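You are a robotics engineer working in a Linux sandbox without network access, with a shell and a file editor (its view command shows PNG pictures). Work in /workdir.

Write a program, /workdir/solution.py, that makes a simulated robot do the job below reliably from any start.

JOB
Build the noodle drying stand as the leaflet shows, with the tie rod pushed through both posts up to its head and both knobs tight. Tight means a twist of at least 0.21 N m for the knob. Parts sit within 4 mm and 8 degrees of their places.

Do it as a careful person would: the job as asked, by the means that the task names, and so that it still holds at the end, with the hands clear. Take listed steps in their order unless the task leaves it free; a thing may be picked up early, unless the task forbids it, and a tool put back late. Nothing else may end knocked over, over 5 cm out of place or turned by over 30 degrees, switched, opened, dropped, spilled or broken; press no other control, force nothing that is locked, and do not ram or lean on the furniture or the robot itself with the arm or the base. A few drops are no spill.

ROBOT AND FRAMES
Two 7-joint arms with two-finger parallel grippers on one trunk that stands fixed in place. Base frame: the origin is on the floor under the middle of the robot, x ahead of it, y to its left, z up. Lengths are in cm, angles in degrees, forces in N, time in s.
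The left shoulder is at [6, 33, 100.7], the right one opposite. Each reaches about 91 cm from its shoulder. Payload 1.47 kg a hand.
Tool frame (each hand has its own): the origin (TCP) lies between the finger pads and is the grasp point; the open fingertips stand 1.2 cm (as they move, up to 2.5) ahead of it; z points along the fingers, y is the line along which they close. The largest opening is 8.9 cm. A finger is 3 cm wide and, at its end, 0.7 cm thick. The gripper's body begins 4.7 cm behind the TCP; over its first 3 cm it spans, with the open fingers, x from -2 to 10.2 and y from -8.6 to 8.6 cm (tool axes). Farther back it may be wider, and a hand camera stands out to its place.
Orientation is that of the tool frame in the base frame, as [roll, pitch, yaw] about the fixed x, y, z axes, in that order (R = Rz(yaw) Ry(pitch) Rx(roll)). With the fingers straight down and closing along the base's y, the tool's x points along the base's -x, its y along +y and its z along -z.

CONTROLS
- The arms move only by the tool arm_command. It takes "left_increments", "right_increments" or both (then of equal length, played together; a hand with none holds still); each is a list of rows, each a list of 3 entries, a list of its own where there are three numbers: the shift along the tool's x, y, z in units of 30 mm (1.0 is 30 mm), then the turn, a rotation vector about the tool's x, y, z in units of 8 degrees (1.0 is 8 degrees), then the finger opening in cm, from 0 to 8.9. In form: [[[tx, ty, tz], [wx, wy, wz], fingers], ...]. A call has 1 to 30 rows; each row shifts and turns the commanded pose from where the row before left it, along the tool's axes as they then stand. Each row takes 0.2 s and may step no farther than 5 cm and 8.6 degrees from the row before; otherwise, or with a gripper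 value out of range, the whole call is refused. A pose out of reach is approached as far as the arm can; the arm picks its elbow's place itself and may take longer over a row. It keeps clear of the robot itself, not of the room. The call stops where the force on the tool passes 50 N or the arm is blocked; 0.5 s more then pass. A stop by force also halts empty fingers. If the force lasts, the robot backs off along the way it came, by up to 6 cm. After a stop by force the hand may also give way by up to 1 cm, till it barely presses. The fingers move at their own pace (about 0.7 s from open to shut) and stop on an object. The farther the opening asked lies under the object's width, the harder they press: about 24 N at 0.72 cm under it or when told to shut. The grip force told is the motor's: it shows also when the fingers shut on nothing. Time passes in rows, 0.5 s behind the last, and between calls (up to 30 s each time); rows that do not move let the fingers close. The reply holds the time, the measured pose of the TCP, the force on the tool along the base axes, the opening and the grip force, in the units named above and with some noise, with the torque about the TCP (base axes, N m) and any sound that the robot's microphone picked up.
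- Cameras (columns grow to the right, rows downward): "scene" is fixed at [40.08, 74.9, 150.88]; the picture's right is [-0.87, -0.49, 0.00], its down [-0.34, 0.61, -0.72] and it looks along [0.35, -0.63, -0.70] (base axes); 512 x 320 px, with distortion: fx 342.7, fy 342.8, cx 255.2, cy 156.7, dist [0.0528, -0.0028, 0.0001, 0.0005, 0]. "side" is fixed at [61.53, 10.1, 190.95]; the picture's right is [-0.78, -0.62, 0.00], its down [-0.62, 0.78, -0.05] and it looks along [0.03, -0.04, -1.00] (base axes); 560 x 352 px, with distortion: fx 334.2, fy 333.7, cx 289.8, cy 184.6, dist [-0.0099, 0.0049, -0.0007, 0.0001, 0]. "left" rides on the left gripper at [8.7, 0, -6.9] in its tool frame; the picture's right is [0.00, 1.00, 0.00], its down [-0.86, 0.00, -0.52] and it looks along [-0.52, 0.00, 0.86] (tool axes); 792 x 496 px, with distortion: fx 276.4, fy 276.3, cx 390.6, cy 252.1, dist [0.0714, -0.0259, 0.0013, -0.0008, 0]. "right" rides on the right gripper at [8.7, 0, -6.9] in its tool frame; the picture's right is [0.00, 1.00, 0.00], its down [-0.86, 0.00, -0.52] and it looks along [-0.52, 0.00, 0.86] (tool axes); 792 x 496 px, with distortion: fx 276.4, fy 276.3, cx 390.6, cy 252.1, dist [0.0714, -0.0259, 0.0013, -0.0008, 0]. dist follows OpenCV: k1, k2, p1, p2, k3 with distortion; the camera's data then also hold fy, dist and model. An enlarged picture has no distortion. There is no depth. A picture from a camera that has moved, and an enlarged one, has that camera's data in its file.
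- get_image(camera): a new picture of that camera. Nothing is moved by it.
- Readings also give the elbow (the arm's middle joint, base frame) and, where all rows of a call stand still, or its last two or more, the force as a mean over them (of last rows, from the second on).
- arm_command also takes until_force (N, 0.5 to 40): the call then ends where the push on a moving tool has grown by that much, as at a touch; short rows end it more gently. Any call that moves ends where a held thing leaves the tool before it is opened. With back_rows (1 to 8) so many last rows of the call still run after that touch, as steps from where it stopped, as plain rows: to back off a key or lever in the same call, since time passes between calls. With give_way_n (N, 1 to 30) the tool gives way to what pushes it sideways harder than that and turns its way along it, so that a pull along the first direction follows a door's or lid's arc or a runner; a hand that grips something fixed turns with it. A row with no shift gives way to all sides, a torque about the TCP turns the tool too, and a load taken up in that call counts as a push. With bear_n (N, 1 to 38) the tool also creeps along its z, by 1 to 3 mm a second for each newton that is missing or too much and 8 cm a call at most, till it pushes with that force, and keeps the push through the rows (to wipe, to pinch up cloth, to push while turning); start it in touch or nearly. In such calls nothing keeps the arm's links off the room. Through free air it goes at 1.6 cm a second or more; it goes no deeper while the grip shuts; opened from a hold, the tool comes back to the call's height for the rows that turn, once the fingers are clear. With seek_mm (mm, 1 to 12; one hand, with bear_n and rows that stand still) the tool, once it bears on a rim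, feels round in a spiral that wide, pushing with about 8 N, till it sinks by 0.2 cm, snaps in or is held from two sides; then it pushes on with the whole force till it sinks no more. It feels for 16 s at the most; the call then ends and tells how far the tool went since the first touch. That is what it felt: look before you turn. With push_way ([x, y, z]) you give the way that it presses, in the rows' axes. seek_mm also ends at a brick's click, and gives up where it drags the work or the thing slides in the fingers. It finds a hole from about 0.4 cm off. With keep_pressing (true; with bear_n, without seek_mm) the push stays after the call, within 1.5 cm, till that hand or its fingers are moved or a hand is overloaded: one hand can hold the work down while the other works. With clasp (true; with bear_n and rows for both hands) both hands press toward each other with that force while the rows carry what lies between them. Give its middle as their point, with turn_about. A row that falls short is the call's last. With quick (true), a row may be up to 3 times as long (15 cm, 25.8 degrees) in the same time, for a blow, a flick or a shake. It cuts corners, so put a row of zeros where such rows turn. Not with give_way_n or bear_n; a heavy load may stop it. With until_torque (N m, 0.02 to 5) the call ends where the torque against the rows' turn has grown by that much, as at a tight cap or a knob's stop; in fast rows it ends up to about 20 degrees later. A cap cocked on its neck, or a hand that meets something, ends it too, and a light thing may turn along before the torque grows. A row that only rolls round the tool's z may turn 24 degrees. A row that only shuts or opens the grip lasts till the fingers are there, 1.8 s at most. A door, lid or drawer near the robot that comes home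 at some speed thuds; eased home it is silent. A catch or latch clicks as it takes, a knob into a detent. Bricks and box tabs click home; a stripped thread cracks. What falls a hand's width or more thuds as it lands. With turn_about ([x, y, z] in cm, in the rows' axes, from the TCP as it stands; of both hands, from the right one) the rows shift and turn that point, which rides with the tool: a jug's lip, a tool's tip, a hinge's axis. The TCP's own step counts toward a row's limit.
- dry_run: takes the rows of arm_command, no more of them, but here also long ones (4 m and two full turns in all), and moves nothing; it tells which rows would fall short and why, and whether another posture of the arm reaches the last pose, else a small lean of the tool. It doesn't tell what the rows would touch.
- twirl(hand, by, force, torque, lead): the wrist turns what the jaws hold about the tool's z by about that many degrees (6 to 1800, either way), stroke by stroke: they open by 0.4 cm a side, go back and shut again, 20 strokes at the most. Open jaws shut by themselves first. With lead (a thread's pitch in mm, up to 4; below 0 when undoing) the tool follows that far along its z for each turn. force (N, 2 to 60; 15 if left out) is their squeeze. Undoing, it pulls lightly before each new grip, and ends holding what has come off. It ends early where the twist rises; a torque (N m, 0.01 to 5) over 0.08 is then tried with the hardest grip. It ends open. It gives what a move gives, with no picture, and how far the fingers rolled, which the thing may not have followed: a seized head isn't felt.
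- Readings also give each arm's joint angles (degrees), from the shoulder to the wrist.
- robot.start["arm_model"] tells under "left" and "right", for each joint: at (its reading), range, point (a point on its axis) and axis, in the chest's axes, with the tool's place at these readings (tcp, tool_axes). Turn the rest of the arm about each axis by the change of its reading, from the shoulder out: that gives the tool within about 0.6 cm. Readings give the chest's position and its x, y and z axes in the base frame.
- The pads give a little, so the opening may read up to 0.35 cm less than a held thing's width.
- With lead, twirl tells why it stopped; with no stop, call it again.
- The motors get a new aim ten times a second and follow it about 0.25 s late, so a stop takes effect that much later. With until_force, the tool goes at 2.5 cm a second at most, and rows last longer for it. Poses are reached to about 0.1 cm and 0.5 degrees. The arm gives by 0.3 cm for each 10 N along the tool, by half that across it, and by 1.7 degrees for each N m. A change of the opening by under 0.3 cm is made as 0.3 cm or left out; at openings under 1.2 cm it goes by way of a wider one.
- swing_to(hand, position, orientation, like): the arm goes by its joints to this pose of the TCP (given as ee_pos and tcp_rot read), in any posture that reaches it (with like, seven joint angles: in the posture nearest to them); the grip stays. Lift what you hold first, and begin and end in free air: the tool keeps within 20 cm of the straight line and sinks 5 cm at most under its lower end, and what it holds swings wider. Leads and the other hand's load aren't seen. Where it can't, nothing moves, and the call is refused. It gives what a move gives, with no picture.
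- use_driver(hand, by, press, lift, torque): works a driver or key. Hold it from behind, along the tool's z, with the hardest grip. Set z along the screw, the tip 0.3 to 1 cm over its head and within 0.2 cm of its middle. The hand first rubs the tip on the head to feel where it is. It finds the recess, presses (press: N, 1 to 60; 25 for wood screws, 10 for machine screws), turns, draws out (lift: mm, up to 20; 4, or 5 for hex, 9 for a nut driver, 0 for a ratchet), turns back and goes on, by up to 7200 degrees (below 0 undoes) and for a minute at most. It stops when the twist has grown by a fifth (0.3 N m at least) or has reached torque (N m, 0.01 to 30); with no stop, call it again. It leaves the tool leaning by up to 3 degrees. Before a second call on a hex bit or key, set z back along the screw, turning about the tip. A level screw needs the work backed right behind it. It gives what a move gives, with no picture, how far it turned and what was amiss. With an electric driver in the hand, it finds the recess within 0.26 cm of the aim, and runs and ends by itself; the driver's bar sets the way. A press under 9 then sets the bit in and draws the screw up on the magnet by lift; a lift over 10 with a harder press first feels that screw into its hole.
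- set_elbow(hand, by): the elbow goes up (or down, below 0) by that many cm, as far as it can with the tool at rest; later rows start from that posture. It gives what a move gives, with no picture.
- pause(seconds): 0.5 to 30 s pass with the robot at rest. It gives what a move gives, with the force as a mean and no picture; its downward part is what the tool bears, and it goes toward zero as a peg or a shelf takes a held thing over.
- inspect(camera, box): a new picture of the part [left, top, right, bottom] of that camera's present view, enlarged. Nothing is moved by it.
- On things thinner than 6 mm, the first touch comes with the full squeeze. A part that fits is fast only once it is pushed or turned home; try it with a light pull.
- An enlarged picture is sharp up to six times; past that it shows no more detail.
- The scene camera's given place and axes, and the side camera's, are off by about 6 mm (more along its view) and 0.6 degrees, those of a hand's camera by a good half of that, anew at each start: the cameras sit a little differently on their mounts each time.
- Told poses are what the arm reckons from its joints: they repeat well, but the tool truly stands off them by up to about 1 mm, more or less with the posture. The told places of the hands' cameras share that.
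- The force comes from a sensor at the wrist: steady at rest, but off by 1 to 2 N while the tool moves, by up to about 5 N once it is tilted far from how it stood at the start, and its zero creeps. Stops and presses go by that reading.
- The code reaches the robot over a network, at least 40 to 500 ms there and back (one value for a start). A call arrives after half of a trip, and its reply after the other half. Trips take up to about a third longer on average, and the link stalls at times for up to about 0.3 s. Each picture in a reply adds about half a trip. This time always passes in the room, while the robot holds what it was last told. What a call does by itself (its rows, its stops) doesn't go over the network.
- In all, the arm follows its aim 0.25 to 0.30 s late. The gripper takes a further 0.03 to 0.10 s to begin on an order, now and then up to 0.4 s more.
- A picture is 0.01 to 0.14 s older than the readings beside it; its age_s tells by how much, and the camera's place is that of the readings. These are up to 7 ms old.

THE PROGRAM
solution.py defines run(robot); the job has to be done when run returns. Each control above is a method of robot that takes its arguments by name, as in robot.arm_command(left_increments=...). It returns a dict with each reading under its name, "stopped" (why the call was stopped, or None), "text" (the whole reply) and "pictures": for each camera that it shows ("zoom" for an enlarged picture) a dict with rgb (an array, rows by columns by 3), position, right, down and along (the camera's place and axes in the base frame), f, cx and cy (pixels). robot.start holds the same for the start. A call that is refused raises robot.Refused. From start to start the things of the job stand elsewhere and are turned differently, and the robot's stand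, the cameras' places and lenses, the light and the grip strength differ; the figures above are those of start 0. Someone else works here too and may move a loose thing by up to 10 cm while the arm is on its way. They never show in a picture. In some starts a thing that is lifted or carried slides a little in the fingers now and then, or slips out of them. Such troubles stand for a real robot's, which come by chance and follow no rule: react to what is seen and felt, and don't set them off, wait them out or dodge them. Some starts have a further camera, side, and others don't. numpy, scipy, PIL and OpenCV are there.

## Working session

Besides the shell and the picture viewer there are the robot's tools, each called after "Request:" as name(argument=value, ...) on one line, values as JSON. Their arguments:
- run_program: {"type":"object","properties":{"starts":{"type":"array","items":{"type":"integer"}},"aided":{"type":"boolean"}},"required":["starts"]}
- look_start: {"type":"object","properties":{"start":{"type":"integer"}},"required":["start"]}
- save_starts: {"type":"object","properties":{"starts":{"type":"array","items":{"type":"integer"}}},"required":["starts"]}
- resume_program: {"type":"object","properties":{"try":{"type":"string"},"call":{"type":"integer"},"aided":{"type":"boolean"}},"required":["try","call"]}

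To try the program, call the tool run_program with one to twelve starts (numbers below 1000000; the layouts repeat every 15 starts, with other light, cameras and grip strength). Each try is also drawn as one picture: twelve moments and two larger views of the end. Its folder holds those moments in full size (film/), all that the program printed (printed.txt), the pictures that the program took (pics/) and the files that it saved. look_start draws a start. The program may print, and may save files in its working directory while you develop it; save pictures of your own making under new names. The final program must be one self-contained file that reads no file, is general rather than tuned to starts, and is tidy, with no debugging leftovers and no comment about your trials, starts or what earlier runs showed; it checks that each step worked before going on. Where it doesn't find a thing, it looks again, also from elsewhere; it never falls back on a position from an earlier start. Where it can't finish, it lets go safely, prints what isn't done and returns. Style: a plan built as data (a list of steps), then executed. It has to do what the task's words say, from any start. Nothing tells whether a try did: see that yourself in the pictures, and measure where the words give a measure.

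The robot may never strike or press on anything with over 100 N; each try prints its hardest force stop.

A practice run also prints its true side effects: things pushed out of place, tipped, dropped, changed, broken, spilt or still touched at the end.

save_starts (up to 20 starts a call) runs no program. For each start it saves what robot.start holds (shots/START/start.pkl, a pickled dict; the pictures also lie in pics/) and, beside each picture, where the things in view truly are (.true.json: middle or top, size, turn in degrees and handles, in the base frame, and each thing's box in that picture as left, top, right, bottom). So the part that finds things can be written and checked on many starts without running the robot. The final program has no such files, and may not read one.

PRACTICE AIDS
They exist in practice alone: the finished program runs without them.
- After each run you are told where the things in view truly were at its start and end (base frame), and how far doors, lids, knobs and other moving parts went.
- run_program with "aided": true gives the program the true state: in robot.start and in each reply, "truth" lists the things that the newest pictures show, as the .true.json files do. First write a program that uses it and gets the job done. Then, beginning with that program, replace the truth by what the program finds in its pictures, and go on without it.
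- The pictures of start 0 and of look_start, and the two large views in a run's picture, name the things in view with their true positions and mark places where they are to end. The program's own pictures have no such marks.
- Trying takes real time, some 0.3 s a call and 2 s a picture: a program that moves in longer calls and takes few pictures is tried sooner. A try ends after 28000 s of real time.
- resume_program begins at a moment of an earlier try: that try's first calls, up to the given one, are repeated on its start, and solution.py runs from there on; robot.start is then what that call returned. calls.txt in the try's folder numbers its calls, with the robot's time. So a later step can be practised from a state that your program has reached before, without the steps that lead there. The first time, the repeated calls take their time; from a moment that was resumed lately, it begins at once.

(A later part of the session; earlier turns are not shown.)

```bash
cd /workdir && wc -l src/*.py && cat src/50_job.py src/55_handling.py
```

```text
  110 src/10_geom.py
  191 src/20_models.py
  228 src/30_vision.py
  151 src/35_search.py
  164 src/40_motion.py
  285 src/50_job.py
  328 src/55_handling.py
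  233 src/60_steps.py
  197 src/65_knobs.py
   58 src/90_plan.py
 1945 total

# ---------------------------------------------------------------- the workplace

TABLE_GUESS, FREE_AIR = 74.0, 34.0
KIT = {"pan": 1, "knob": 2, "bar": 2, "post": 2, "rod": 6, "tie rod": 1}       # the most distinct first
ENDS = (1, -1)      # of the board: left and right


def home(hand):
    return pose([42, hand.sign * 38, 110], facing(0, 20))


class Workplace:
    """The robot, and what is known of the board, the parts built onto it and those still loose."""

    def __init__(self, robot):
        self.rig = Rig(robot)
        self.left, self.right = self.rig.hands
        self.table, self.board, self.built, self.loose = TABLE_GUESS, None, {}, []
        self.setbacks = 0

    def other(self, hand):
        return self.left if hand is self.right else self.right

    def hand_at(self, end):
        return self.left if end > 0 else self.right

    def hands_from(self, end):
        return [self.hand_at(end), self.hand_at(-end)]

    @property
    def stand(self):
        return ([self.board] if self.board else []) + list(self.built.values())

    @property
    def scene(self):
        return self.stand + self.loose + [hand.load for hand in self.rig.hands if hand.load]

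    def on_board(self, x, y, z):
        return self.board.T @ pose([x, y, z])

    # -- getting about

    def free(self, hand, T, margin, gap=None, ignore=(), floor=None, other_at=None, room=2.5):
        """Whether the hand can stand at the pose with what it holds, keep the margin from the parts,
        and leave that much room to the other hand."""
        if not hand.arm.reaches(T):
            return False
        movers = [(gripper(round(gap or max(hand.gap, hand.opening), 1)), T), (CAMERA, T)]
        if hand.load and hand.load not in ignore:
            movers.append((hand.load.shape, T @ hand.load.T))
        other = self.other(hand)
        others = [(part.shape, part.T, margin) for part in self.stand + self.loose if part not in ignore]
        for there in other_at or [other.T]:
            others += [(gripper(round(other.gap, 1)), there, room), (CAMERA, there, room)]
        for shape, here in movers:
            P = apply(here, shape.points)
            if P[:, 2].min() < self.table + (margin if floor is None else floor) or P[:, 0].max() > AREA[1, 0]:
                return False
            if any(touch(shape, here, *thing) for thing in others):
                return False
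        return True

    def route(self, hand, goal, room):
        """The poses of the shortest clear way to the goal: straight there, or else aside, up, across, down and back.
        What is held stays over the table."""
        ends, outward = (hand.T, goal), hand.sign * Y
        middle = hand.load.T @ KINDS[hand.load.name].spine[:, 3] if hand.load else None
        edge = hand.load and min(ends[0][0] @ middle, ends[1][0] @ middle, AREA[0, 0] + 6) - 1

        def clear(a, b):
            """The margins shrink toward the way's ends, which may lie in tight places."""
            for T in steps_between(a, b):
                away = min(np.linalg.norm((T - end)[:3, 3]) + apart(T, end) / 5 for end in ends)
                if hand.load and T[0] @ middle < edge or not self.free(
                        hand, T, min(0.2 + away / 6, 0.4 * room), floor=min(0.2 + away / 2, 3), room=room):
                    return False
            return True

        sidesteps = [[0 * X] + [far * way for far in (6, 12) for way in (Y, -Y, X, -X, -T[:3, 2], outward - X / 2)]
                     for T in ends]
        heights = np.arange(min(T[2, 3] for T in ends), self.table + 42, 4.0)

        @functools.cache
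        def corner(end, sidestep, level):
            T = shifted(ends[end], sidesteps[end][sidestep])
            return shifted(T, max(heights[level] - T[2, 3], 0) * Z) if level >= 0 else T

        @functools.cache
        def reached(end, sidestep, level):
            return clear(ends[end], corner(end, sidestep, -1)) if level < 0 else reached(end, sidestep, level - 1) \
                and clear(corner(end, sidestep, level - 1), corner(end, sidestep, level))

        def poses(out, back, level):
            return [corner(0, out, -1), corner(0, out, level), corner(1, back, level), corner(1, back, -1), goal]

        def length(way):
            return np.linalg.norm(np.diff([T[:3, 3] for T in [hand.T] + poses(*way)], axis=0), axis=1).sum()

        if clear(*ends):
            return [goal]
        for out, back, level in sorted(np.ndindex(len(sidesteps[0]), len(sidesteps[1]), len(heights)), key=length):
            if reached(0, out, level) and reached(1, back, level) and clear(*poses(out, back, level)[1:3]):
                return poses(out, back, level)

    def move(self, hand, goal):
        """Goes by a clear way. A wide turn is made by way of the plain pose, lest the wrist be wound up."""
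        poses = apart(hand.T, goal) < 130 and self.route(hand, goal, 2.5)
        if not poses and apart(hand.T, goal) > 60:
            plain = pose(hand.T[:3, 3], facing(heading(hand.T[:3, 3] - hand.arm.shoulder), 30))
            hand.go(*self.route(hand, self.overhead(hand, plain), 2.5) or [hand.T])
            poses = self.route(hand, goal, 2.5)
        poses = poses or self.route(hand, goal, 1.0)
        if not poses:
            raise Trouble(f"the {hand.side} hand has no clear way to {goal[:3, 3].round(1)}")
        hand.go(*np.repeat(poses, 2, axis=0)[:-1])      # with a halt at each corner

    def overhead(self, hand, T):
        """The pose raised into free air, and drawn back as far as the arm's reach asks."""
        T = shifted(T, max(self.table + FREE_AIR - T[2, 3], 0) * Z)
        for _ in range(15):
            if not hand.arm.reaches(T, 3):
                T = shifted(T, 2 * unit((hand.arm.shoulder - T[:3, 3]) * [1, 1, 0]))
        return T

    def travel(self, hand, goal):
        """Takes an empty hand to the pose through the free air, where the arm regains its plain posture."""
        if hand.miss(goal) < 3 and apart(hand.T, goal) < 10:
            return self.move(hand, goal)
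        if hand.T[2, 3] < self.table + FREE_AIR - 1 and hand.T[0, 3] > AREA[0, 0] - 4:
            self.move(hand, self.overhead(hand, hand.T))
        hand.swing(self.overhead(hand, goal), goal)
        if hand.miss(goal) > 0.5:
            self.move(hand, goal)

    def withdraw(self, *hands):
        """Takes the hands out of the way, the higher one first."""
        for hand in sorted(hands or self.rig.hands, key=lambda hand: -hand.T[2, 3]):
            if hand.miss(home(hand)) > 1:
                self.travel(hand, home(hand))

    def back_off(self, hand):
        """Eases an empty hand out of a tight place, by feel and the freest way."""
        if not self.free(hand, hand.T, 0.6):
            ways = [6 * unit(way) for way in (Z - hand.T[:3, 2], -hand.T[:3, 2], Z, -X)]
            way = max(ways, key=lambda way: sum(self.free(hand, shifted(hand.T, share * way), share / 2 - 0.1)
                                                for share in np.linspace(0.1, 1, 8)))
            hand.feel(shifted(hand.T, way), 8, 0.5)

    def watch(self, hand, point, azimuth, elevation, other_at=None, nearest=22):
        """Sets an empty hand where its camera sees the point from about that way."""
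        ways = itertools.product((0, 6, 12), (0, 10, 20, 35), hand.sign * np.array([0, 20, -15, 35, -30, 50]))
        for farther, rise, turn in sorted(ways, key=lambda way: np.abs(way).max() > 20):
            R = facing(azimuth + turn + 180, 106 - elevation - rise)
            eye = point + (nearest + farther) * rot(Z, azimuth + turn) @ rot(Y, -elevation - rise) @ X
            T = pose(eye - R @ EYE, R)
            if hand.miss(T) < 2 and apart(hand.T, T) < 5:
                return
            if self.free(hand, T, 2.0, floor=4, other_at=other_at) and hand.arm.posture(self.overhead(hand, T), T)[1]:
                return self.travel(hand, T)
        raise Trouble(f"there is no room for the {hand.side} hand to watch from")

    # -- looking

    def survey(self):
        """Finds the board, calibrates both hand cameras on it, and finds the loose parts."""
        self.board = None
        self.withdraw()
        wide, close = [], []
        for hand in self.rig.hands:
            wide += self.look_over(hand)
            if self.board is None:
                self.find_board(wide)
            close.append(wide[-1])
            for offset, R in (([-7, hand.sign * 5, 15], facing(-hand.sign * 80)),
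                              ([5, hand.sign * 3, 12], facing(0, 44)),
                              ([-4, hand.sign * 13, 13], facing(hand.sign * 85))):
                hand.go(pose(self.board.T[:3, 3] + offset, R))
                close.append(self.rig.look(hand))
            self.withdraw(hand)
        self.calibrate(close)
        self.take_stock(wide)

    def look_over(self, hand):
        """Pictures of that hand's half of the table; after a setback also a slanting one, each time from elsewhere."""
        lookouts, views = [(63, 33, 28), (63, 8, 28)], []
        if self.setbacks:
            lookouts.insert(0, (48, (40, 22, 8)[self.setbacks % 3], 55))
        for x, y, lean in lookouts:
            self.travel(hand, pose([x, hand.sign * y, self.table + FREE_AIR], facing(0, lean)))
            views.append(self.rig.look(hand))
        return views

    def find_board(self, views):
        found = find(KINDS["board"], views, self.table, [], 1)
        if not found:
            raise Trouble("the board is not in sight")
        self.board = found[0]
        if self.board.T[0, 0] < 0:
            self.board.T = self.board.T @ pose(R=rot(Z, 180))

    def calibrate(self, views):
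        """Finds how the cameras sit, and their colour casts, from four pictures of the bare board by each."""
        unknowns = {self.board: doubt(1, [0, 0, 3]), **{hand.mount: doubt(0.4, 0.4) for hand in self.rig.hands}}
        pairs = [(view, self.board) for view in views]
        fit(pairs, unknowns, [], (12, 8, 6, 4))
        share, _ = fit(pairs, {**unknowns, **{view: doubt(0.03, 0.035) for view in views}}, [], (4, 2.5, 2))
        if share < 0.75:
            for hand in self.rig.hands:
                hand.mount = Mount()
            raise Trouble("the pictures of the board do not agree")
        self.table = self.board.T[2, 3] - BOARD_THICK
        top = apply(self.board.T, [[x, y, 0] for x in (-4, 0, 4) for y in range(-8, 9, 2)])
        for view in views[2::4]:
            view.mount.cast = np.median(view.sample(view.warmth, view.project(top)[None])) - WOOD_WARMTH
            view.mount.margin = 0.15
        note("cal", share, [(untwist(h.mount.T), h.mount.cast) for h in self.rig.hands], untwist(self.board.T))

    def still_there(self, part, views):
        before = part.T
        share, count = best_fit(part, [before], resting_doubt(part), views, self.scene)
        note("stock", part, share, count, views, self.scene)
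        if part.key:
            part.T = before
        return share > 0.65 and count >= 30

    def take_stock(self, views):
        """Checks that the loose parts lie where they were last seen, and searches for all others."""
        for part in list(self.loose):
            if not self.still_there(part, views):
                self.loose.remove(part)
        for name, number in KIT.items():
            missing = number - sum(part.name == name for part in self.scene)
            if missing > 0:
                self.loose += find(KINDS[name], views, self.table, self.scene, missing)
        note("loose", [(part.name, part.T[:3, 3].round(1).tolist()) for part in self.loose])

    def follow_stand(self, views, reach=2.0):
        """Measures the board anew, as the first view shows it, and moves along what is built on it."""
        before, pairs = self.board.T.copy(), [(view, self.board) for view in views]
        unknowns = {self.board: doubt([0.3, 0.3, 0.05], [0, 0, 0.5])}

        def guesses():
            yield before
            self.set_stand(before)
            motions = nudges(before, (reach, reach, 0), (0, 0, 2 * reach), max(0.4, reach / 14))
            yield from likeliest(self.board, motions, views, self.scene)

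        results, others = [], {view: doubt(0.1, 0.12) for view in views[1:]}
        for guess in guesses():
            self.set_stand(guess)
            start = self.board.T
            for view in views:
                view.T = np.eye(4)
            fit(pairs, unknowns, self.scene, (6, 4, 2.5))
            share, count = fit(pairs, {**unknowns, **others}, self.scene, (4, 2.5, 2))
            note("board", share, count, untwist(inv(before) @ self.board.T))
            results.append((share * (count > 60), self.board.T, [view.T for view in views]))
            self.board.T = start
            if results[-1][0] > 0.8:
                break
        share, found, corrections = max(results, key=lambda result: result[0])
        self.set_stand(found if share > 0.62 else before)
        if share <= 0.62:
            raise Trouble("the board is no longer where it was")
        for view, correction in zip(views, corrections):
            view.T = correction

    def set_stand(self, T):
        motion = T @ inv(self.board.T)
        for part in self.stand:
            part.T = motion @ part.T

    def measure(self, part, views, doubt_at, motions=None, good=0.85):
        """Fits a part to the views; unless that is good, also from where the likeliest of the motions take it."""
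        before = part.T
        share, count = best_fit(part, [before], doubt_at, views, self.scene)
        if share < good and motions:
            first, part.T = part.T, before
            guesses = [first] + likeliest(part, motions, views, self.scene)
            share, count = best_fit(part, guesses, doubt_at, views, self.scene)
        note("measure", part, share, count, views, self.scene, untwist(inv(before) @ part.T))
        if share < 0.55 or count < 30:
            part.T = before
            raise Trouble(f"the {part.name} is not seen where it should be")

# ---------------------------------------------------------------- handling parts

# How far a part that was just let go may be from its seat, along the board's axes.
SLACK = {"pan": (0.35, 0.35, 0.3), "post": (0.3, 0.3, 0.4), "bar": (1.4, 1.4, 0.3), "rod": (0.7, 0.3, 0.6)}


def pinch(point, yaw, lean, gap, floor):
    """The tool's pose with the lowest corner of its fingertips over the point, at the height floor."""
    R = facing(yaw, lean)
    corner = R @ [-np.clip(lean / 10, -1.5, 1.5), 0, fingertip(gap)]
    drop = fingertip(gap) * np.cos(np.radians(lean)) + 1.5 * abs(np.sin(np.radians(lean)))
    return pose([point[0] - corner[0], point[1] - corner[1], floor + drop], R)


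def astride(part, stations, leans, rolls=(0,), depths=(0.72, 0.4)):
< truncated lines 314-340 >
...:
    """How a part is to be handled: by which hand, with the tool at which pose in the part's frame,
    and to which pose on the board."""

    def __init__(self, hand, part, grasp, seat, width, play):
        self.hand, self.part, self.grasp, self.seat = hand, part, grasp, seat
        self.width, self.opening = width, width + 2 * play


class Job(Workplace):
    """Picks parts up, brings them to their places, lets them go and checks them."""

    def __init__(self, robot):
        super().__init__(robot)
        self.done, self.failed_grasps = set(), []

    # -- taking

    def transfers(self, hands, parts, grasps, seats, prefer, play):
        """The ways of handling one of the parts that are clear both where it lies and at one of the seats.

        grasps(part) gives tool poses and widths; seats are poses on the board that are all alike; prefer(hand) is
        the tool's best orientation there. The fingers open by play on each side, or by less where room is scarce.
        """
        for play, part, hand in itertools.product((play, 0.2), parts, hands):
            for T, width in grasps(part):
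                if any(np.linalg.norm((T - F)[:3, 3]) < 2 and abs(T[:3, 1] @ F[:3, 1]) > 0.97
                       for F in self.failed_grasps):
                    continue
                alone = dict(gap=width + 2 * play, ignore=[part], other_at=[home(self.other(hand))])
                hover = shifted(T, 4 * way_out(T))
                if not (all(self.free(hand, step, 0.1, **alone) for step in steps_between(hover, T))
                        and self.free(hand, hover, 0.6, **alone)):
                    continue
                grasp = inv(part.T) @ T
                for seat in sorted(seats, key=lambda seat: apart(self.board.T @ seat @ grasp, prefer(hand)))[:6]:
                    there = self.board.T @ seat @ grasp
                    if hand.arm.reaches(shifted(there, 4 * Z)) and self.free(hand, there, 0.1, **alone):
                        yield Transfer(hand, part, grasp, seat, width, play)

    def plan(self, name, hands, side, *wishes):
        """The best transfer of a loose part of that name: of one that may lie on others, or else of the one farthest
        to that side. If there is none, a part is first laid out better."""
        for attempt in range(2):
            parts = sorted((part for part in self.loose if part.name == name),
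                           key=lambda part: (not part.askew, -side * part.T[1, 3]))
            if not parts:
                raise Trouble(f"no loose {name} is in sight")
            hands = sorted(hands, key=lambda hand: -hand.sign * parts[0].T[1, 3])
            for transfer in self.transfers(hands, parts, *wishes):
                return transfer
            if not attempt:
                self.lay_out(name, hands, *wishes)
        raise Trouble(f"no grasp of the {name} is clear")

    def lay_out(self, name, hands, grasps, *wishes):
        """Moves a part to a bare place on the table from which the wishes can be met; a bar may be stood on end."""
        kind, views = KINDS[name], self.take_another_look()
        room = CELL * distance_transform_edt(np.pad(colour_map(views, "bare", self.table, 0, [])[0] > 0.5, 1))
        rests = kind.rests(0)[:4] + [pose(BAR_LONG / 2 * Z, rot(Y, way)) for way in (90, -90) if name == "bar"]
        spins = turns(Z, 20 if name in ("knob", "rod", "tie rod") else 360)
        stations = sorted(np.linspace(2.5 - kind.length / 2, kind.length / 2 - 2.5, 11), key=abs)
        spots = sorted(itertools.product((58, 66, 74), range(-56, 57, 4)),
                       key=lambda spot: np.hypot(2 * (spot[0] - 65), spot[1] - 40 * hands[0].sign))

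        def seats(part, spot):
            lying, found = part.T, []
            for turn, rest in itertools.product(turns(Z, 90), rests):
                part.T = pose([*spot, self.table]) @ turn @ rest
                cells = ((apply(part.T, part.shape.points)[:, :2] - AREA[0]) / CELL + 1).astype(int)
                bare = room[tuple(cells.clip(0, np.subtract(room.shape, 1)).T)].min() > 2
                if bare and any(self.transfers(hands, [part], grasps, *wishes)):
                    found += [inv(self.board.T) @ part.T @ spin for spin in spins]
            part.T = lying
            return found

        def any_grasps(part):
            if name in ("pan", "knob"):
                return grasps(part)
            return astride(part, stations, (45, 20, 0, 60), (0, 30, -30))

        for part in [part for part in self.loose if part.name == name]:
            for places in itertools.islice(filter(None, (seats(part, spot) for spot in spots)), 3):
                for transfer in self.transfers(self.hands_from(part.T[1, 3]), [part], any_grasps, places,
                                               lambda hand: facing(0, 45), 0.5):
                    return self.set_down(transfer)

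    def set_down(self, transfer):
        hand, part, place = transfer.hand, transfer.part, self.board.T @ transfer.seat
        self.pick(transfer)
        self.move(hand, shifted(place, 3 * Z) @ inv(part.T))
        hand.feel(shifted(place, -0.6 * Z) @ inv(part.T), 2)
        self.let_go(transfer, None)
        self.withdraw(hand)

    def post_watcher(self, transfer, point, azimuth, elevation, nearest=22):
        """Sets the free hand where it sees that point on the board and is not in the other's way."""
        there = self.board.T @ transfer.seat @ transfer.grasp
        busy = [transfer.part.T @ transfer.grasp, there, shifted(there, 7 * Z)]
        self.watch(self.other(transfer.hand), apply(self.board.T, point), azimuth, elevation, busy, nearest)

    def pick(self, transfer):
        """Takes up a loose part, which is measured on the way in: from beside it and from above."""
        hand, part = transfer.hand, transfer.part
        hand.opening = transfer.opening
        goal = part.T @ transfer.grasp
        outward, out = hand.sign * goal[:3, 1] * np.sign(goal[1, 1]), way_out(goal)
        lookouts = [shifted(goal, up * Z - back * X + aside * outward)
                    for up in (8, 5) for back in (0, 3, 6, 9) for aside in (8, -8)]
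        self.travel(hand, next((T for T in lookouts if self.free(hand, T, 1.0)), shifted(goal, 4 * out)))
        views = [self.rig.look(hand)]
        self.measure(part, views, resting_doubt(part), slides(part, 6), good=0.93)
        self.move(hand, shifted(part.T @ transfer.grasp, 4 * out))
        views.append(self.rig.look(hand))
        self.measure(part, views, resting_doubt(part))
        if spots_seen(part, views, self.scene) < -0.3:
            best_fit(part, KINDS[part.name].twins(part.T), resting_doubt(part), views, self.scene)
            raise Trouble(f"the {part.name} lies another way round than it seemed")
        self.close_on(transfer, out)
        hand.go(shifted(hand.T, 4 * Z), step=2)

    def close_on(self, transfer, out):
        """Brings the open fingers round the part, against that direction, and shuts them."""
        hand, part, goal = transfer.hand, transfer.part, transfer.part.T @ transfer.grasp
        hand.go(shifted(goal, 2.5 * out))
        self.failed_grasps.append(goal)
        if hand.feel(goal, 5, 0.5) and (hand.T - goal)[:3, 3] @ out > 0.25:
            raise Trouble(f"the fingers met something on their way to the {part.name}")
        hand.grip(0)
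        if abs(hand.gap - transfer.width) > 0.4 or hand.gap < 0.1:
            raise Trouble(f"the fingers did not close on the {part.name}")
        self.failed_grasps.pop()
        self.forget(part)
        missed = untwist(inv(hand.T) @ goal) * [1, 0, 1, 0, 1, 0]       # the pads centre the part and align it
        part.T, part.hand, part.gap = twist(missed) @ inv(transfer.grasp), hand, hand.gap
        hand.load, hand.trail = part, [hand.command]

    def forget(self, part):
        self.loose = [other for other in self.loose if other is not part]
        self.built = {key: other for key, other in self.built.items() if other is not part}

    # -- measuring

    def look(self, hand, ends=()):
        """Pictures from the working hand and the other; the board and its posts at these ends are measured."""
        views = [self.rig.look(h) for h in (hand, self.other(hand))]
        self.follow_stand(views)
        for end in ends:
            (self.measure_bar if ("bar", end) in self.built else self.measure_post)(end, views)
        return views

    def measure_post(self, end, views):
        """Measures how a post leans in its socket."""
        post = self.built["post", end]
        post.T = self.on_board(0, end * SOCKET_Y, -SOCKET_DEPTH)
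        self.measure(post, views, lambda T: doubt([0.04, 0.04, 0.03], [1.5, 1.5, 0.5]),
                     nudges(post.T, turns=(3, 3, 0), step=0.3), 0.7)
        note("post on board", untwist(inv(self.board.T) @ post.T))

    def measure_bar(self, end, views):
        """Measures a bar on its post, and with it the post's lean and the knob's place."""
        bar, upright = self.built["bar", end], self.on_board(0, end * SOCKET_Y, -SOCKET_DEPTH)
        before, foot = bar.T, upright[:3, 3]
        self.measure(bar, views, lambda T: doubt(0.3, [1, 1, 3]), nudges(upright, turns=(4, 4, 4), step=0.3), 0.73)
        self.built["post", end].T = about(foot, turn_onto(Z, bar.T[:3, 3] - foot)) @ upright
        if ("knob", end) in self.built:
            self.built["knob", end].T = shifted(self.built["knob", end].T, (bar.T - before)[:3, 3])
        note("bar on board", untwist(inv(self.board.T) @ bar.T))

    def measure_load(self, hand, views, droop=0.7):
        """Measures how the held part sits in the fingers; it may have slid or turned between the pads."""
        pads = pose(1.5 * Z)
        self.measure(hand.load, views, lambda T: doubt([0.5, 0.1, 0.5], [droop, 3, droop], inv(T) @ pads),
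                     nudges(pads, (1.2, 0, 1.2), (0, 21, 0)))

    # -- placing

    def aim(self, hand, target, ends=(), **options):
        """Brings the held part to the pose target(), by what the cameras show of it and of the stand."""
        for _ in range(3):
            hand.go(target() @ inv(hand.load.T))
            self.measure_load(hand, self.look(hand, ends), **options)
            goal = target() @ inv(hand.load.T)
            note("aim error", untwist(inv(target()) @ hand.T @ hand.load.T))
            if hand.miss(goal) < 0.4 and apart(hand.T, goal) < 2:
                break
        hand.go(goal)

    def lower(self, hand, above, hover, force, ends=(), prepare=lambda: None, **options):
        """Feels the held part down into its place; if it lands on a rim, it is lifted and aimed anew.

        above(height) is the part's pose that far over its place. prepare() is called before each try.
        """
        for nudge in 0.12 * np.array([0 * X, 0 * X, X, -X, Y, -Y]):
            prepare()
            self.aim(hand, lambda: shifted(above(hover), nudge), ends, **options)
            hand.feel(shifted(above(-0.5), nudge) @ inv(hand.load.T), force)
            height = (hand.T @ hand.load.T - above(0))[2, 3]
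            note("lowered to", height, untwist(inv(above(0)) @ hand.T @ hand.load.T))
            if height < 0.3:
                return
            hand.go(shifted(hand.T, max(hover + 0.3 - height, 0.3) * Z))
        raise Trouble(f"the {hand.load.name} does not go into its place")

    def unload(self, hand):
        """From now on the held part counts as built, if it has a place in the stand, or else as loose."""
        part = hand.load
        part.T, part.hand, part.askew, hand.load = hand.T @ part.T, None, True, None
        if part.key:
            self.built[part.key] = part
        else:
            self.loose.append(part)

    def let_go(self, transfer, key, away=None):
        """Opens the fingers and draws them off the part: by that shift, or else upward."""
        hand, part = transfer.hand, transfer.part
        part.key, part.seat = key, transfer.seat
        self.unload(hand)
        hand.grip(transfer.opening)
        hand.go(shifted(hand.T, 4 * way_out(hand.T) if away is None else away), step=2)

    def confirm(self, part, views):
        """Checks that a part that was let go sits in its place."""
        self.measure(part, views, lambda T: doubt(0.3, 2), slides(part, 1.6), good=0.73)
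        error = untwist(inv(self.board.T) @ part.T @ inv(pose(R=part.seat[:3, :3])))
        error[:3] -= part.seat[:3, 3]
        note(part.name, "lies", error)
        if (np.abs(error[:3]) > SLACK[part.name]).any() or np.linalg.norm(error[3:]) > 6:
            raise Trouble(f"the {part.name} is off its place by {error[:3].round(2)} cm")

    # -- when something goes wrong

    def put_back(self, hand):
        """Takes a held part back along the way it came, to where it was taken."""
        taken = hand.trail[0]
        hand.go(hand.command, *[T for T in hand.trail[::-1] if np.linalg.norm(T[:3, 3] - taken[:3, 3]) > 2.5])
        hand.feel(taken, 5)

    def clear_away(self):
        """Sets down what is held, opens the fingers and takes the hands home; one that steadies the work last."""
        for hand in sorted((self.right, self.left), key=lambda hand: 1 if hand.load else 0 if hand.opening else 2):
            if hand.load and hand.trail and not hand.load.key:
                with contextlib.suppress(Trouble):
                    self.put_back(hand)
            if hand.load:
                self.unload(hand)
            if hand.opening < hand.gap - 0.05:
                hand.grip(hand.gap + 0.8)
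            with contextlib.suppress(Trouble):
                self.back_off(hand)
                self.withdraw(hand)
        self.withdraw()

    def take_another_look(self):
        """Measures the stand and the loose parts anew, and checks the rods and any part that was just let go."""
        views = []
        self.withdraw()
        for hand in self.rig.hands:
            views += self.look_over(hand)
            self.withdraw(hand)
        self.follow_stand([views[len(views) // 2 - 1], views[-1]], 10)
        for key, part in list(self.built.items()):
            if part.name == "rod" or key not in self.done and part.name in SLACK:
                try:
                    self.confirm(part, views)
                    self.done.add(key)
                except Trouble:
                    self.unbuild(part)
                    self.loose.append(part)
        note("views", self.board, views, self.scene)
        self.take_stock(views)
        for part in list(self.built.values())[-1:]:
            if part.name not in SLACK and not self.still_there(part, views):
                for fallen in find(KINDS[part.name], views, self.table, self.scene, 1):
                    self.unbuild(part)
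                    self.loose.append(fallen)
        return views

    def unbuild(self, part):
        self.forget(part)
        self.done.discard(part.key)
        part.key = None


def note(*things):
    pass
```

```bash
cd /workdir && cat src/60_steps.py
```

```text
# ---------------------------------------------------------------- pan, posts and bars

def wall_grasps(pan):
    """Grasps of the pan by an end wall, the outer one first."""
    grasps = [pan.T @ turn @ pinch([-1.5, end * (PAN_Y - PAN_WALL)], 0, lean, 0.2, 0.6)
              for lean in (40, 45, 50, 30) for turn in turns(Z, 180) for end in ENDS]
    return [(T, 0.25) for T in sorted(grasps, key=lambda T: (T[1, 3] - pan.T[1, 3]) * pan.T[1, 3] < 0)]


def set_pan(job):
    """The pan is taken by one end wall and set between the cleats."""
    transfer = job.plan("pan", job.rig.hands, 1, wall_grasps, turns(Z, 180), lambda hand: facing(0, 40), 0.6)
    hand, pan = transfer.hand, transfer.part
    job.post_watcher(transfer, [0, -hand.sign * 8, 2], -hand.sign * 150, 70)
    job.pick(transfer)

    def above(height):
        return job.board.T @ transfer.seat @ pose(height * Z)

    job.move(hand, above(3) @ inv(pan.T))
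    job.lower(hand, above, 1.4, 4, droop=2)
    job.let_go(transfer, "pan")
    job.confirm(pan, job.look(hand))
    job.withdraw()


def stand_post(job, end):
    """A post is taken near its middle, turned upright and put into its socket."""
    seats = [pose([0, end * SOCKET_Y, -SOCKET_DEPTH]) @ turn for turn in turns(Z, 180)]
    transfer = job.plan("post", job.rig.hands, 1, lambda post: astride(post, (2.7, 5.2, 0.2, 7), (0, 10, -15, 20)),
                        seats, lambda hand: facing(0, 90), 0.55)
    hand, post = transfer.hand, transfer.part
    job.post_watcher(transfer, [0, end * SOCKET_Y, 3], -hand.sign * (100 if end != hand.sign else 130), 35)
    job.pick(transfer)

    def above(height):
        return job.board.T @ transfer.seat @ pose(height * Z)

    job.move(hand, above(SOCKET_DEPTH + 3) @ inv(post.T))
    job.lower(hand, above, SOCKET_DEPTH + 0.8, 8)
    job.let_go(transfer, ("post", end), -6 * hand.T[:3, 2])
    job.confirm(post, job.look(hand))
    job.withdraw()


def fit_bar(job, end):
    """A notched bar is taken at its middle, lowered over the post's stud, and draws the post upright."""
    def grasps(bar):
        """From its notched side."""
        return [(T, width) for T, width in astride(bar, (0, -2.5, 2.5), (45, 50, 35, 20))
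                if T[:3, 2] @ bar.T[:3, 2] < -0.5]

    seats = [pose([0, end * SOCKET_Y, SHOULDER_Z - SOCKET_DEPTH]) @ turn for turn in turns(Z, 180)]
    transfer = job.plan("bar", job.rig.hands, 1, grasps, seats, lambda hand: facing(0, 45), 0.55)
    hand, bar, post = transfer.hand, transfer.part, job.built["post", end]
    job.post_watcher(transfer, transfer.seat[:3, 3], -hand.sign * 135, 0)
    job.pick(transfer)

    def above(height):
        return pose(apply(post.T, (SHOULDER_Z + height) * Z), (job.board.T @ transfer.seat)[:3, :3])

    def sight_post():
        """From beside it, since the bar hides the post's top."""
        job.move(hand, shifted(above(5), 6 * hand.sign * Y - 4 * X) @ inv(bar.T))
        job.measure_load(hand, job.look(hand, [end]))
        hand.go(above(5) @ inv(bar.T))

    job.lower(hand, above, 3.8, 5, prepare=sight_post)
    hand.go(shifted(hand.T, (job.board.T @ transfer.seat - hand.T @ bar.T)[:3, 3] * [1, 1, 0]))
    job.let_go(transfer, ("bar", end))
    job.confirm(bar, job.look(hand, [end]))
    job.withdraw()


# ---------------------------------------------------------------- the tie rod

HOLE_HEIGHT = HOLE_Z - SOCKET_DEPTH
FAR_CORNER, NEAR_CORNER = (4.8, 13.5, -75, 50), (-5.3, -12.5, -10, 68)     # x and y on the board, yaw and lean


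def hole_in(post, face):
    """The middle of the cross hole on the post's left (1) or right (-1) face."""
    return apply(post.T, [0, face * np.sign(post.T[1, 1]) * POST_HALF, HOLE_Z])


def tie_rod_at(job, like, depth, dip=0.0, slew=0.0):
    """The tie rod's pose, rolled like the given one, with its tip that deep behind the right post's outer face;
    it dips and slews by these angles."""
    start = hole_in(job.built["post", -1], -1)
    way = unit(hole_in(job.built["post", 1], -1) - start)
    level = pose(start + (depth - TIE_LONG) * way, turn_onto(like[:3, 2], way) @ like[:3, :3])
    return about(start + POST_HALF * way, rot(Z, slew) @ rot(np.cross(Z, way), dip)) @ level


def depth_of(job, T):
    return (inv(tie_rod_at(job, T, 0)) @ T)[2, 3]


def hold_board(job, x, y, yaw, lean):
    """The left hand's fingertips press the board down at that spot, so that it cannot slide."""
    hand, spot = job.left, apply(job.board.T, [x, y, 0])
    T = pinch(spot, yaw, lean, 0, spot[2])
    hand.grip(0)
    job.travel(hand, shifted(T, 2 * Z))
    if not hand.feel(shifted(T, -0.5 * Z), 3):
        raise Trouble("the fingers missed the board")
    hand.play(hand.still(3), bear_n=20, keep_pressing=True, push_way=(-hand.T[2, :3]).tolist())


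def push_tie_rod(job, depth, dip):
    """Slides the held tie rod in. The posts lean with the drag and may bind, which drawing back undoes;
    if it stops twice at one depth, its tip is tried round about."""
    hand, aim, farthest = job.right, (dip, 0), -np.inf
    aims = ((dip + down, aside) for size in (0.5, 1) for down, aside in size * np.array([-X, X, Y, -Y])[:, :2])
    like, tool = hand.T @ hand.load.T, inv(hand.load.T)
    for force in (9, 9, 11, 11, 11, 11, 12, 12, 12, 15):
        if not hand.feel(tie_rod_at(job, like, depth, *aim) @ tool, force, 0.3):
            return
        reached = depth_of(job, hand.T @ hand.load.T)
        note("bound at", reached, aim)
        back = tie_rod_at(job, like, reached - 1.2, *aim) @ tool
        aim, farthest = next(aims, aim) if reached < farthest + 0.2 else aim, max(farthest, reached)
        hand.go(back, tie_rod_at(job, like, reached - 1.2, *aim) @ tool, step=0.5)
        if reached < 1.5:
            break
    raise Trouble("the tie rod does not slide in")


def enter_tie_rod(job):
    """The tie rod is pushed half way through the right post, which then holds it."""
    def grasps(tie):
        """Near its point of balance, the fingers leaning toward the tip, and not so deep as to catch its holder."""
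        return [(T, width) for T, width in astride(tie, [10.5 - TIE_LONG / 2], (50, 45, 35), (0, 20, -20), (0.85, 0.45))
                if T[:3, 2] @ tie.T[:3, 2] > 0]

    seats = [pose([0, -SOCKET_Y - POST_HALF - 20, HOLE_HEIGHT], rot(X, -90)) @ turn for turn in turns(Z, 10)]
    transfer = job.plan("tie rod", [job.right], 1, grasps, seats, lambda hand: rot(Y, -15) @ facing(90, 50), 0.6)
    hand, tie = transfer.hand, transfer.part
    job.post_watcher(transfer, [0, -SOCKET_Y - 3, HOLE_HEIGHT], 170, 20)
    job.pick(transfer)

    def entered(depth):
        return tie_rod_at(job, job.board.T @ transfer.seat, depth)

    job.move(hand, entered(-3) @ inv(tie.T))
    job.aim(hand, lambda: entered(-0.8), [-1])
    hold_board(job, *FAR_CORNER)
    for depth, dip in ((1.5, 0), (4, 1.5), (13, 1.5), (15.7, 0.5)):
        push_tie_rod(job, depth, dip)
    hand.go(entered(15.3) @ inv(tie.T), within=0.15)
    job.let_go(transfer, "tie rod", 4 * Z - 2 * Y)


def is_threaded(job):
    """Measures how the tie rod hangs in the right post, and tells whether it passes through the left one too."""
    tie, pivot = job.built["tie rod"], job.on_board(0, -SOCKET_Y, HOLE_HEIGHT)[:3, 3]
    job.measure(tie, job.look(job.right), lambda T: doubt([0.1, 0.1, 0.2], 3, pose(apply(inv(T), pivot))),
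                nudges(pose(pivot), turns=(9, 0, 10), step=0.25), 0.7)
    hole = apply(inv(tie.T), hole_in(job.built["post", 1], -1))
    note("tie", untwist(inv(tie_rod_at(job, tie.T, 0)) @ tie.T), "hole", hole)
    return np.hypot(*hole[:2]) < 0.8 and hole[2] < TIE_LONG - 0.5


def thread_tie_rod(job):
    """The tie rod is taken anew between the posts and led through the left post."""
    hand, tie, span = job.right, job.built["tie rod"], 2 * SOCKET_Y
    if job.left.miss(home(job.left)) < 1:
        hold_board(job, *FAR_CORNER)
    way, point = tie.T[:3, 2], apply(tie.T, (TIE_LONG - max(7.8, depth_of(job, tie.T) - 18)) * Z)
    T = about(point, rot(way, -58)) @ pinch(point, heading(way), 12, 1.2, point[2] - 1.2)
    transfer = Transfer(hand, tie, inv(tie.T) @ T, None, 2 * TIE_RADIUS, 0.8)
    hand.opening = transfer.opening
    back = unit(-T[:3, 2] + way * (way @ T[:3, 2]))
    job.travel(hand, shifted(T, 6 * back))
    if not is_threaded(job):
        job.close_on(transfer, back)
        like, depth = hand.T @ tie.T, depth_of(job, hand.T @ tie.T)

        def entered(depth, dip=0):
            return tie_rod_at(job, like, depth, dip)

        hand.go(like @ pose(min(span - 1.5 - depth, 0) * Z) @ inv(tie.T), step=0.5)
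        hand.go(entered(min(depth, span - 1.5), 1) @ inv(tie.T), step=0.5, turn=2)
        push_tie_rod(job, span - 1.5, 1)
        job.aim(hand, lambda: entered(span - 0.9))
        push_tie_rod(job, TIE_LONG - 0.7, 0)
        hand.go(shifted(hand.command, -0.3 * entered(0)[:3, 2]), within=0.15)
        job.let_go(transfer, "tie rod", 6 * back)
        if not is_threaded(job):
            raise Trouble("the tie rod has missed the left post")
    job.left.go(shifted(job.left.T, 3 * Z))


def head_gap(job, views):
    """Measures how far the tie rod's head stands off the right post."""
    job.measure_post(-1, views)
    tie = job.built["tie rod"]
    tie.T, tie.shape = tie_rod_at(job, tie.T, TIE_LONG), HEAD
    try:
        outward = [pose(-gap * tie.T[:3, 2]) for gap in np.arange(0, 4, 0.3)]
        job.measure(tie, views, lambda T: doubt([0.1, 0.1, 0.5], 0.5), outward)
    finally:
        tie.T, tie.shape = tie_rod_at(job, tie.T, depth_of(job, tie.T)), TIE
    note("head gap", TIE_LONG - depth_of(job, tie.T))
    return TIE_LONG - depth_of(job, tie.T)


def seat_tie_rod(job):
    """If the tie rod's head stands off its post, the right hand presses it home while the left one holds the board."""
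    left, right = job.left, job.right

    def pressing(gap):
        """The upper edge of the shut fingertips on the head, when that stands off the upright post by the gap."""
        middle = job.on_board(0, -SOCKET_Y - POST_HALF - HEAD_LONG - gap, HOLE_HEIGHT + 0.2)
        return middle @ pose(R=facing(90, 65)) @ pose([-1.5, 0, -fingertip(0)])

    def measured_gap():
        job.watch(left, job.on_board(0, -SOCKET_Y - POST_HALF, HOLE_HEIGHT)[:3, 3], 180, 25, nearest=18)
        return head_gap(job, job.look(left))

    right.opening, forces = 0.0, [12, 16, 22]
    job.travel(right, pressing(6))
    while (gap := measured_gap()) > 0.22:
        if not forces:
            raise Trouble("the tie rod is not in up to its head")
        job.done.discard("upright")
        hold_board(job, *NEAR_CORNER)
        right.go(pressing(gap + 1.3))
        right.feel(pressing(-3), forces.pop(0), 0.15)
        right.go(pressing(6), step=1)
        left.go(shifted(left.T, 1.5 * Z))
    job.withdraw()
```

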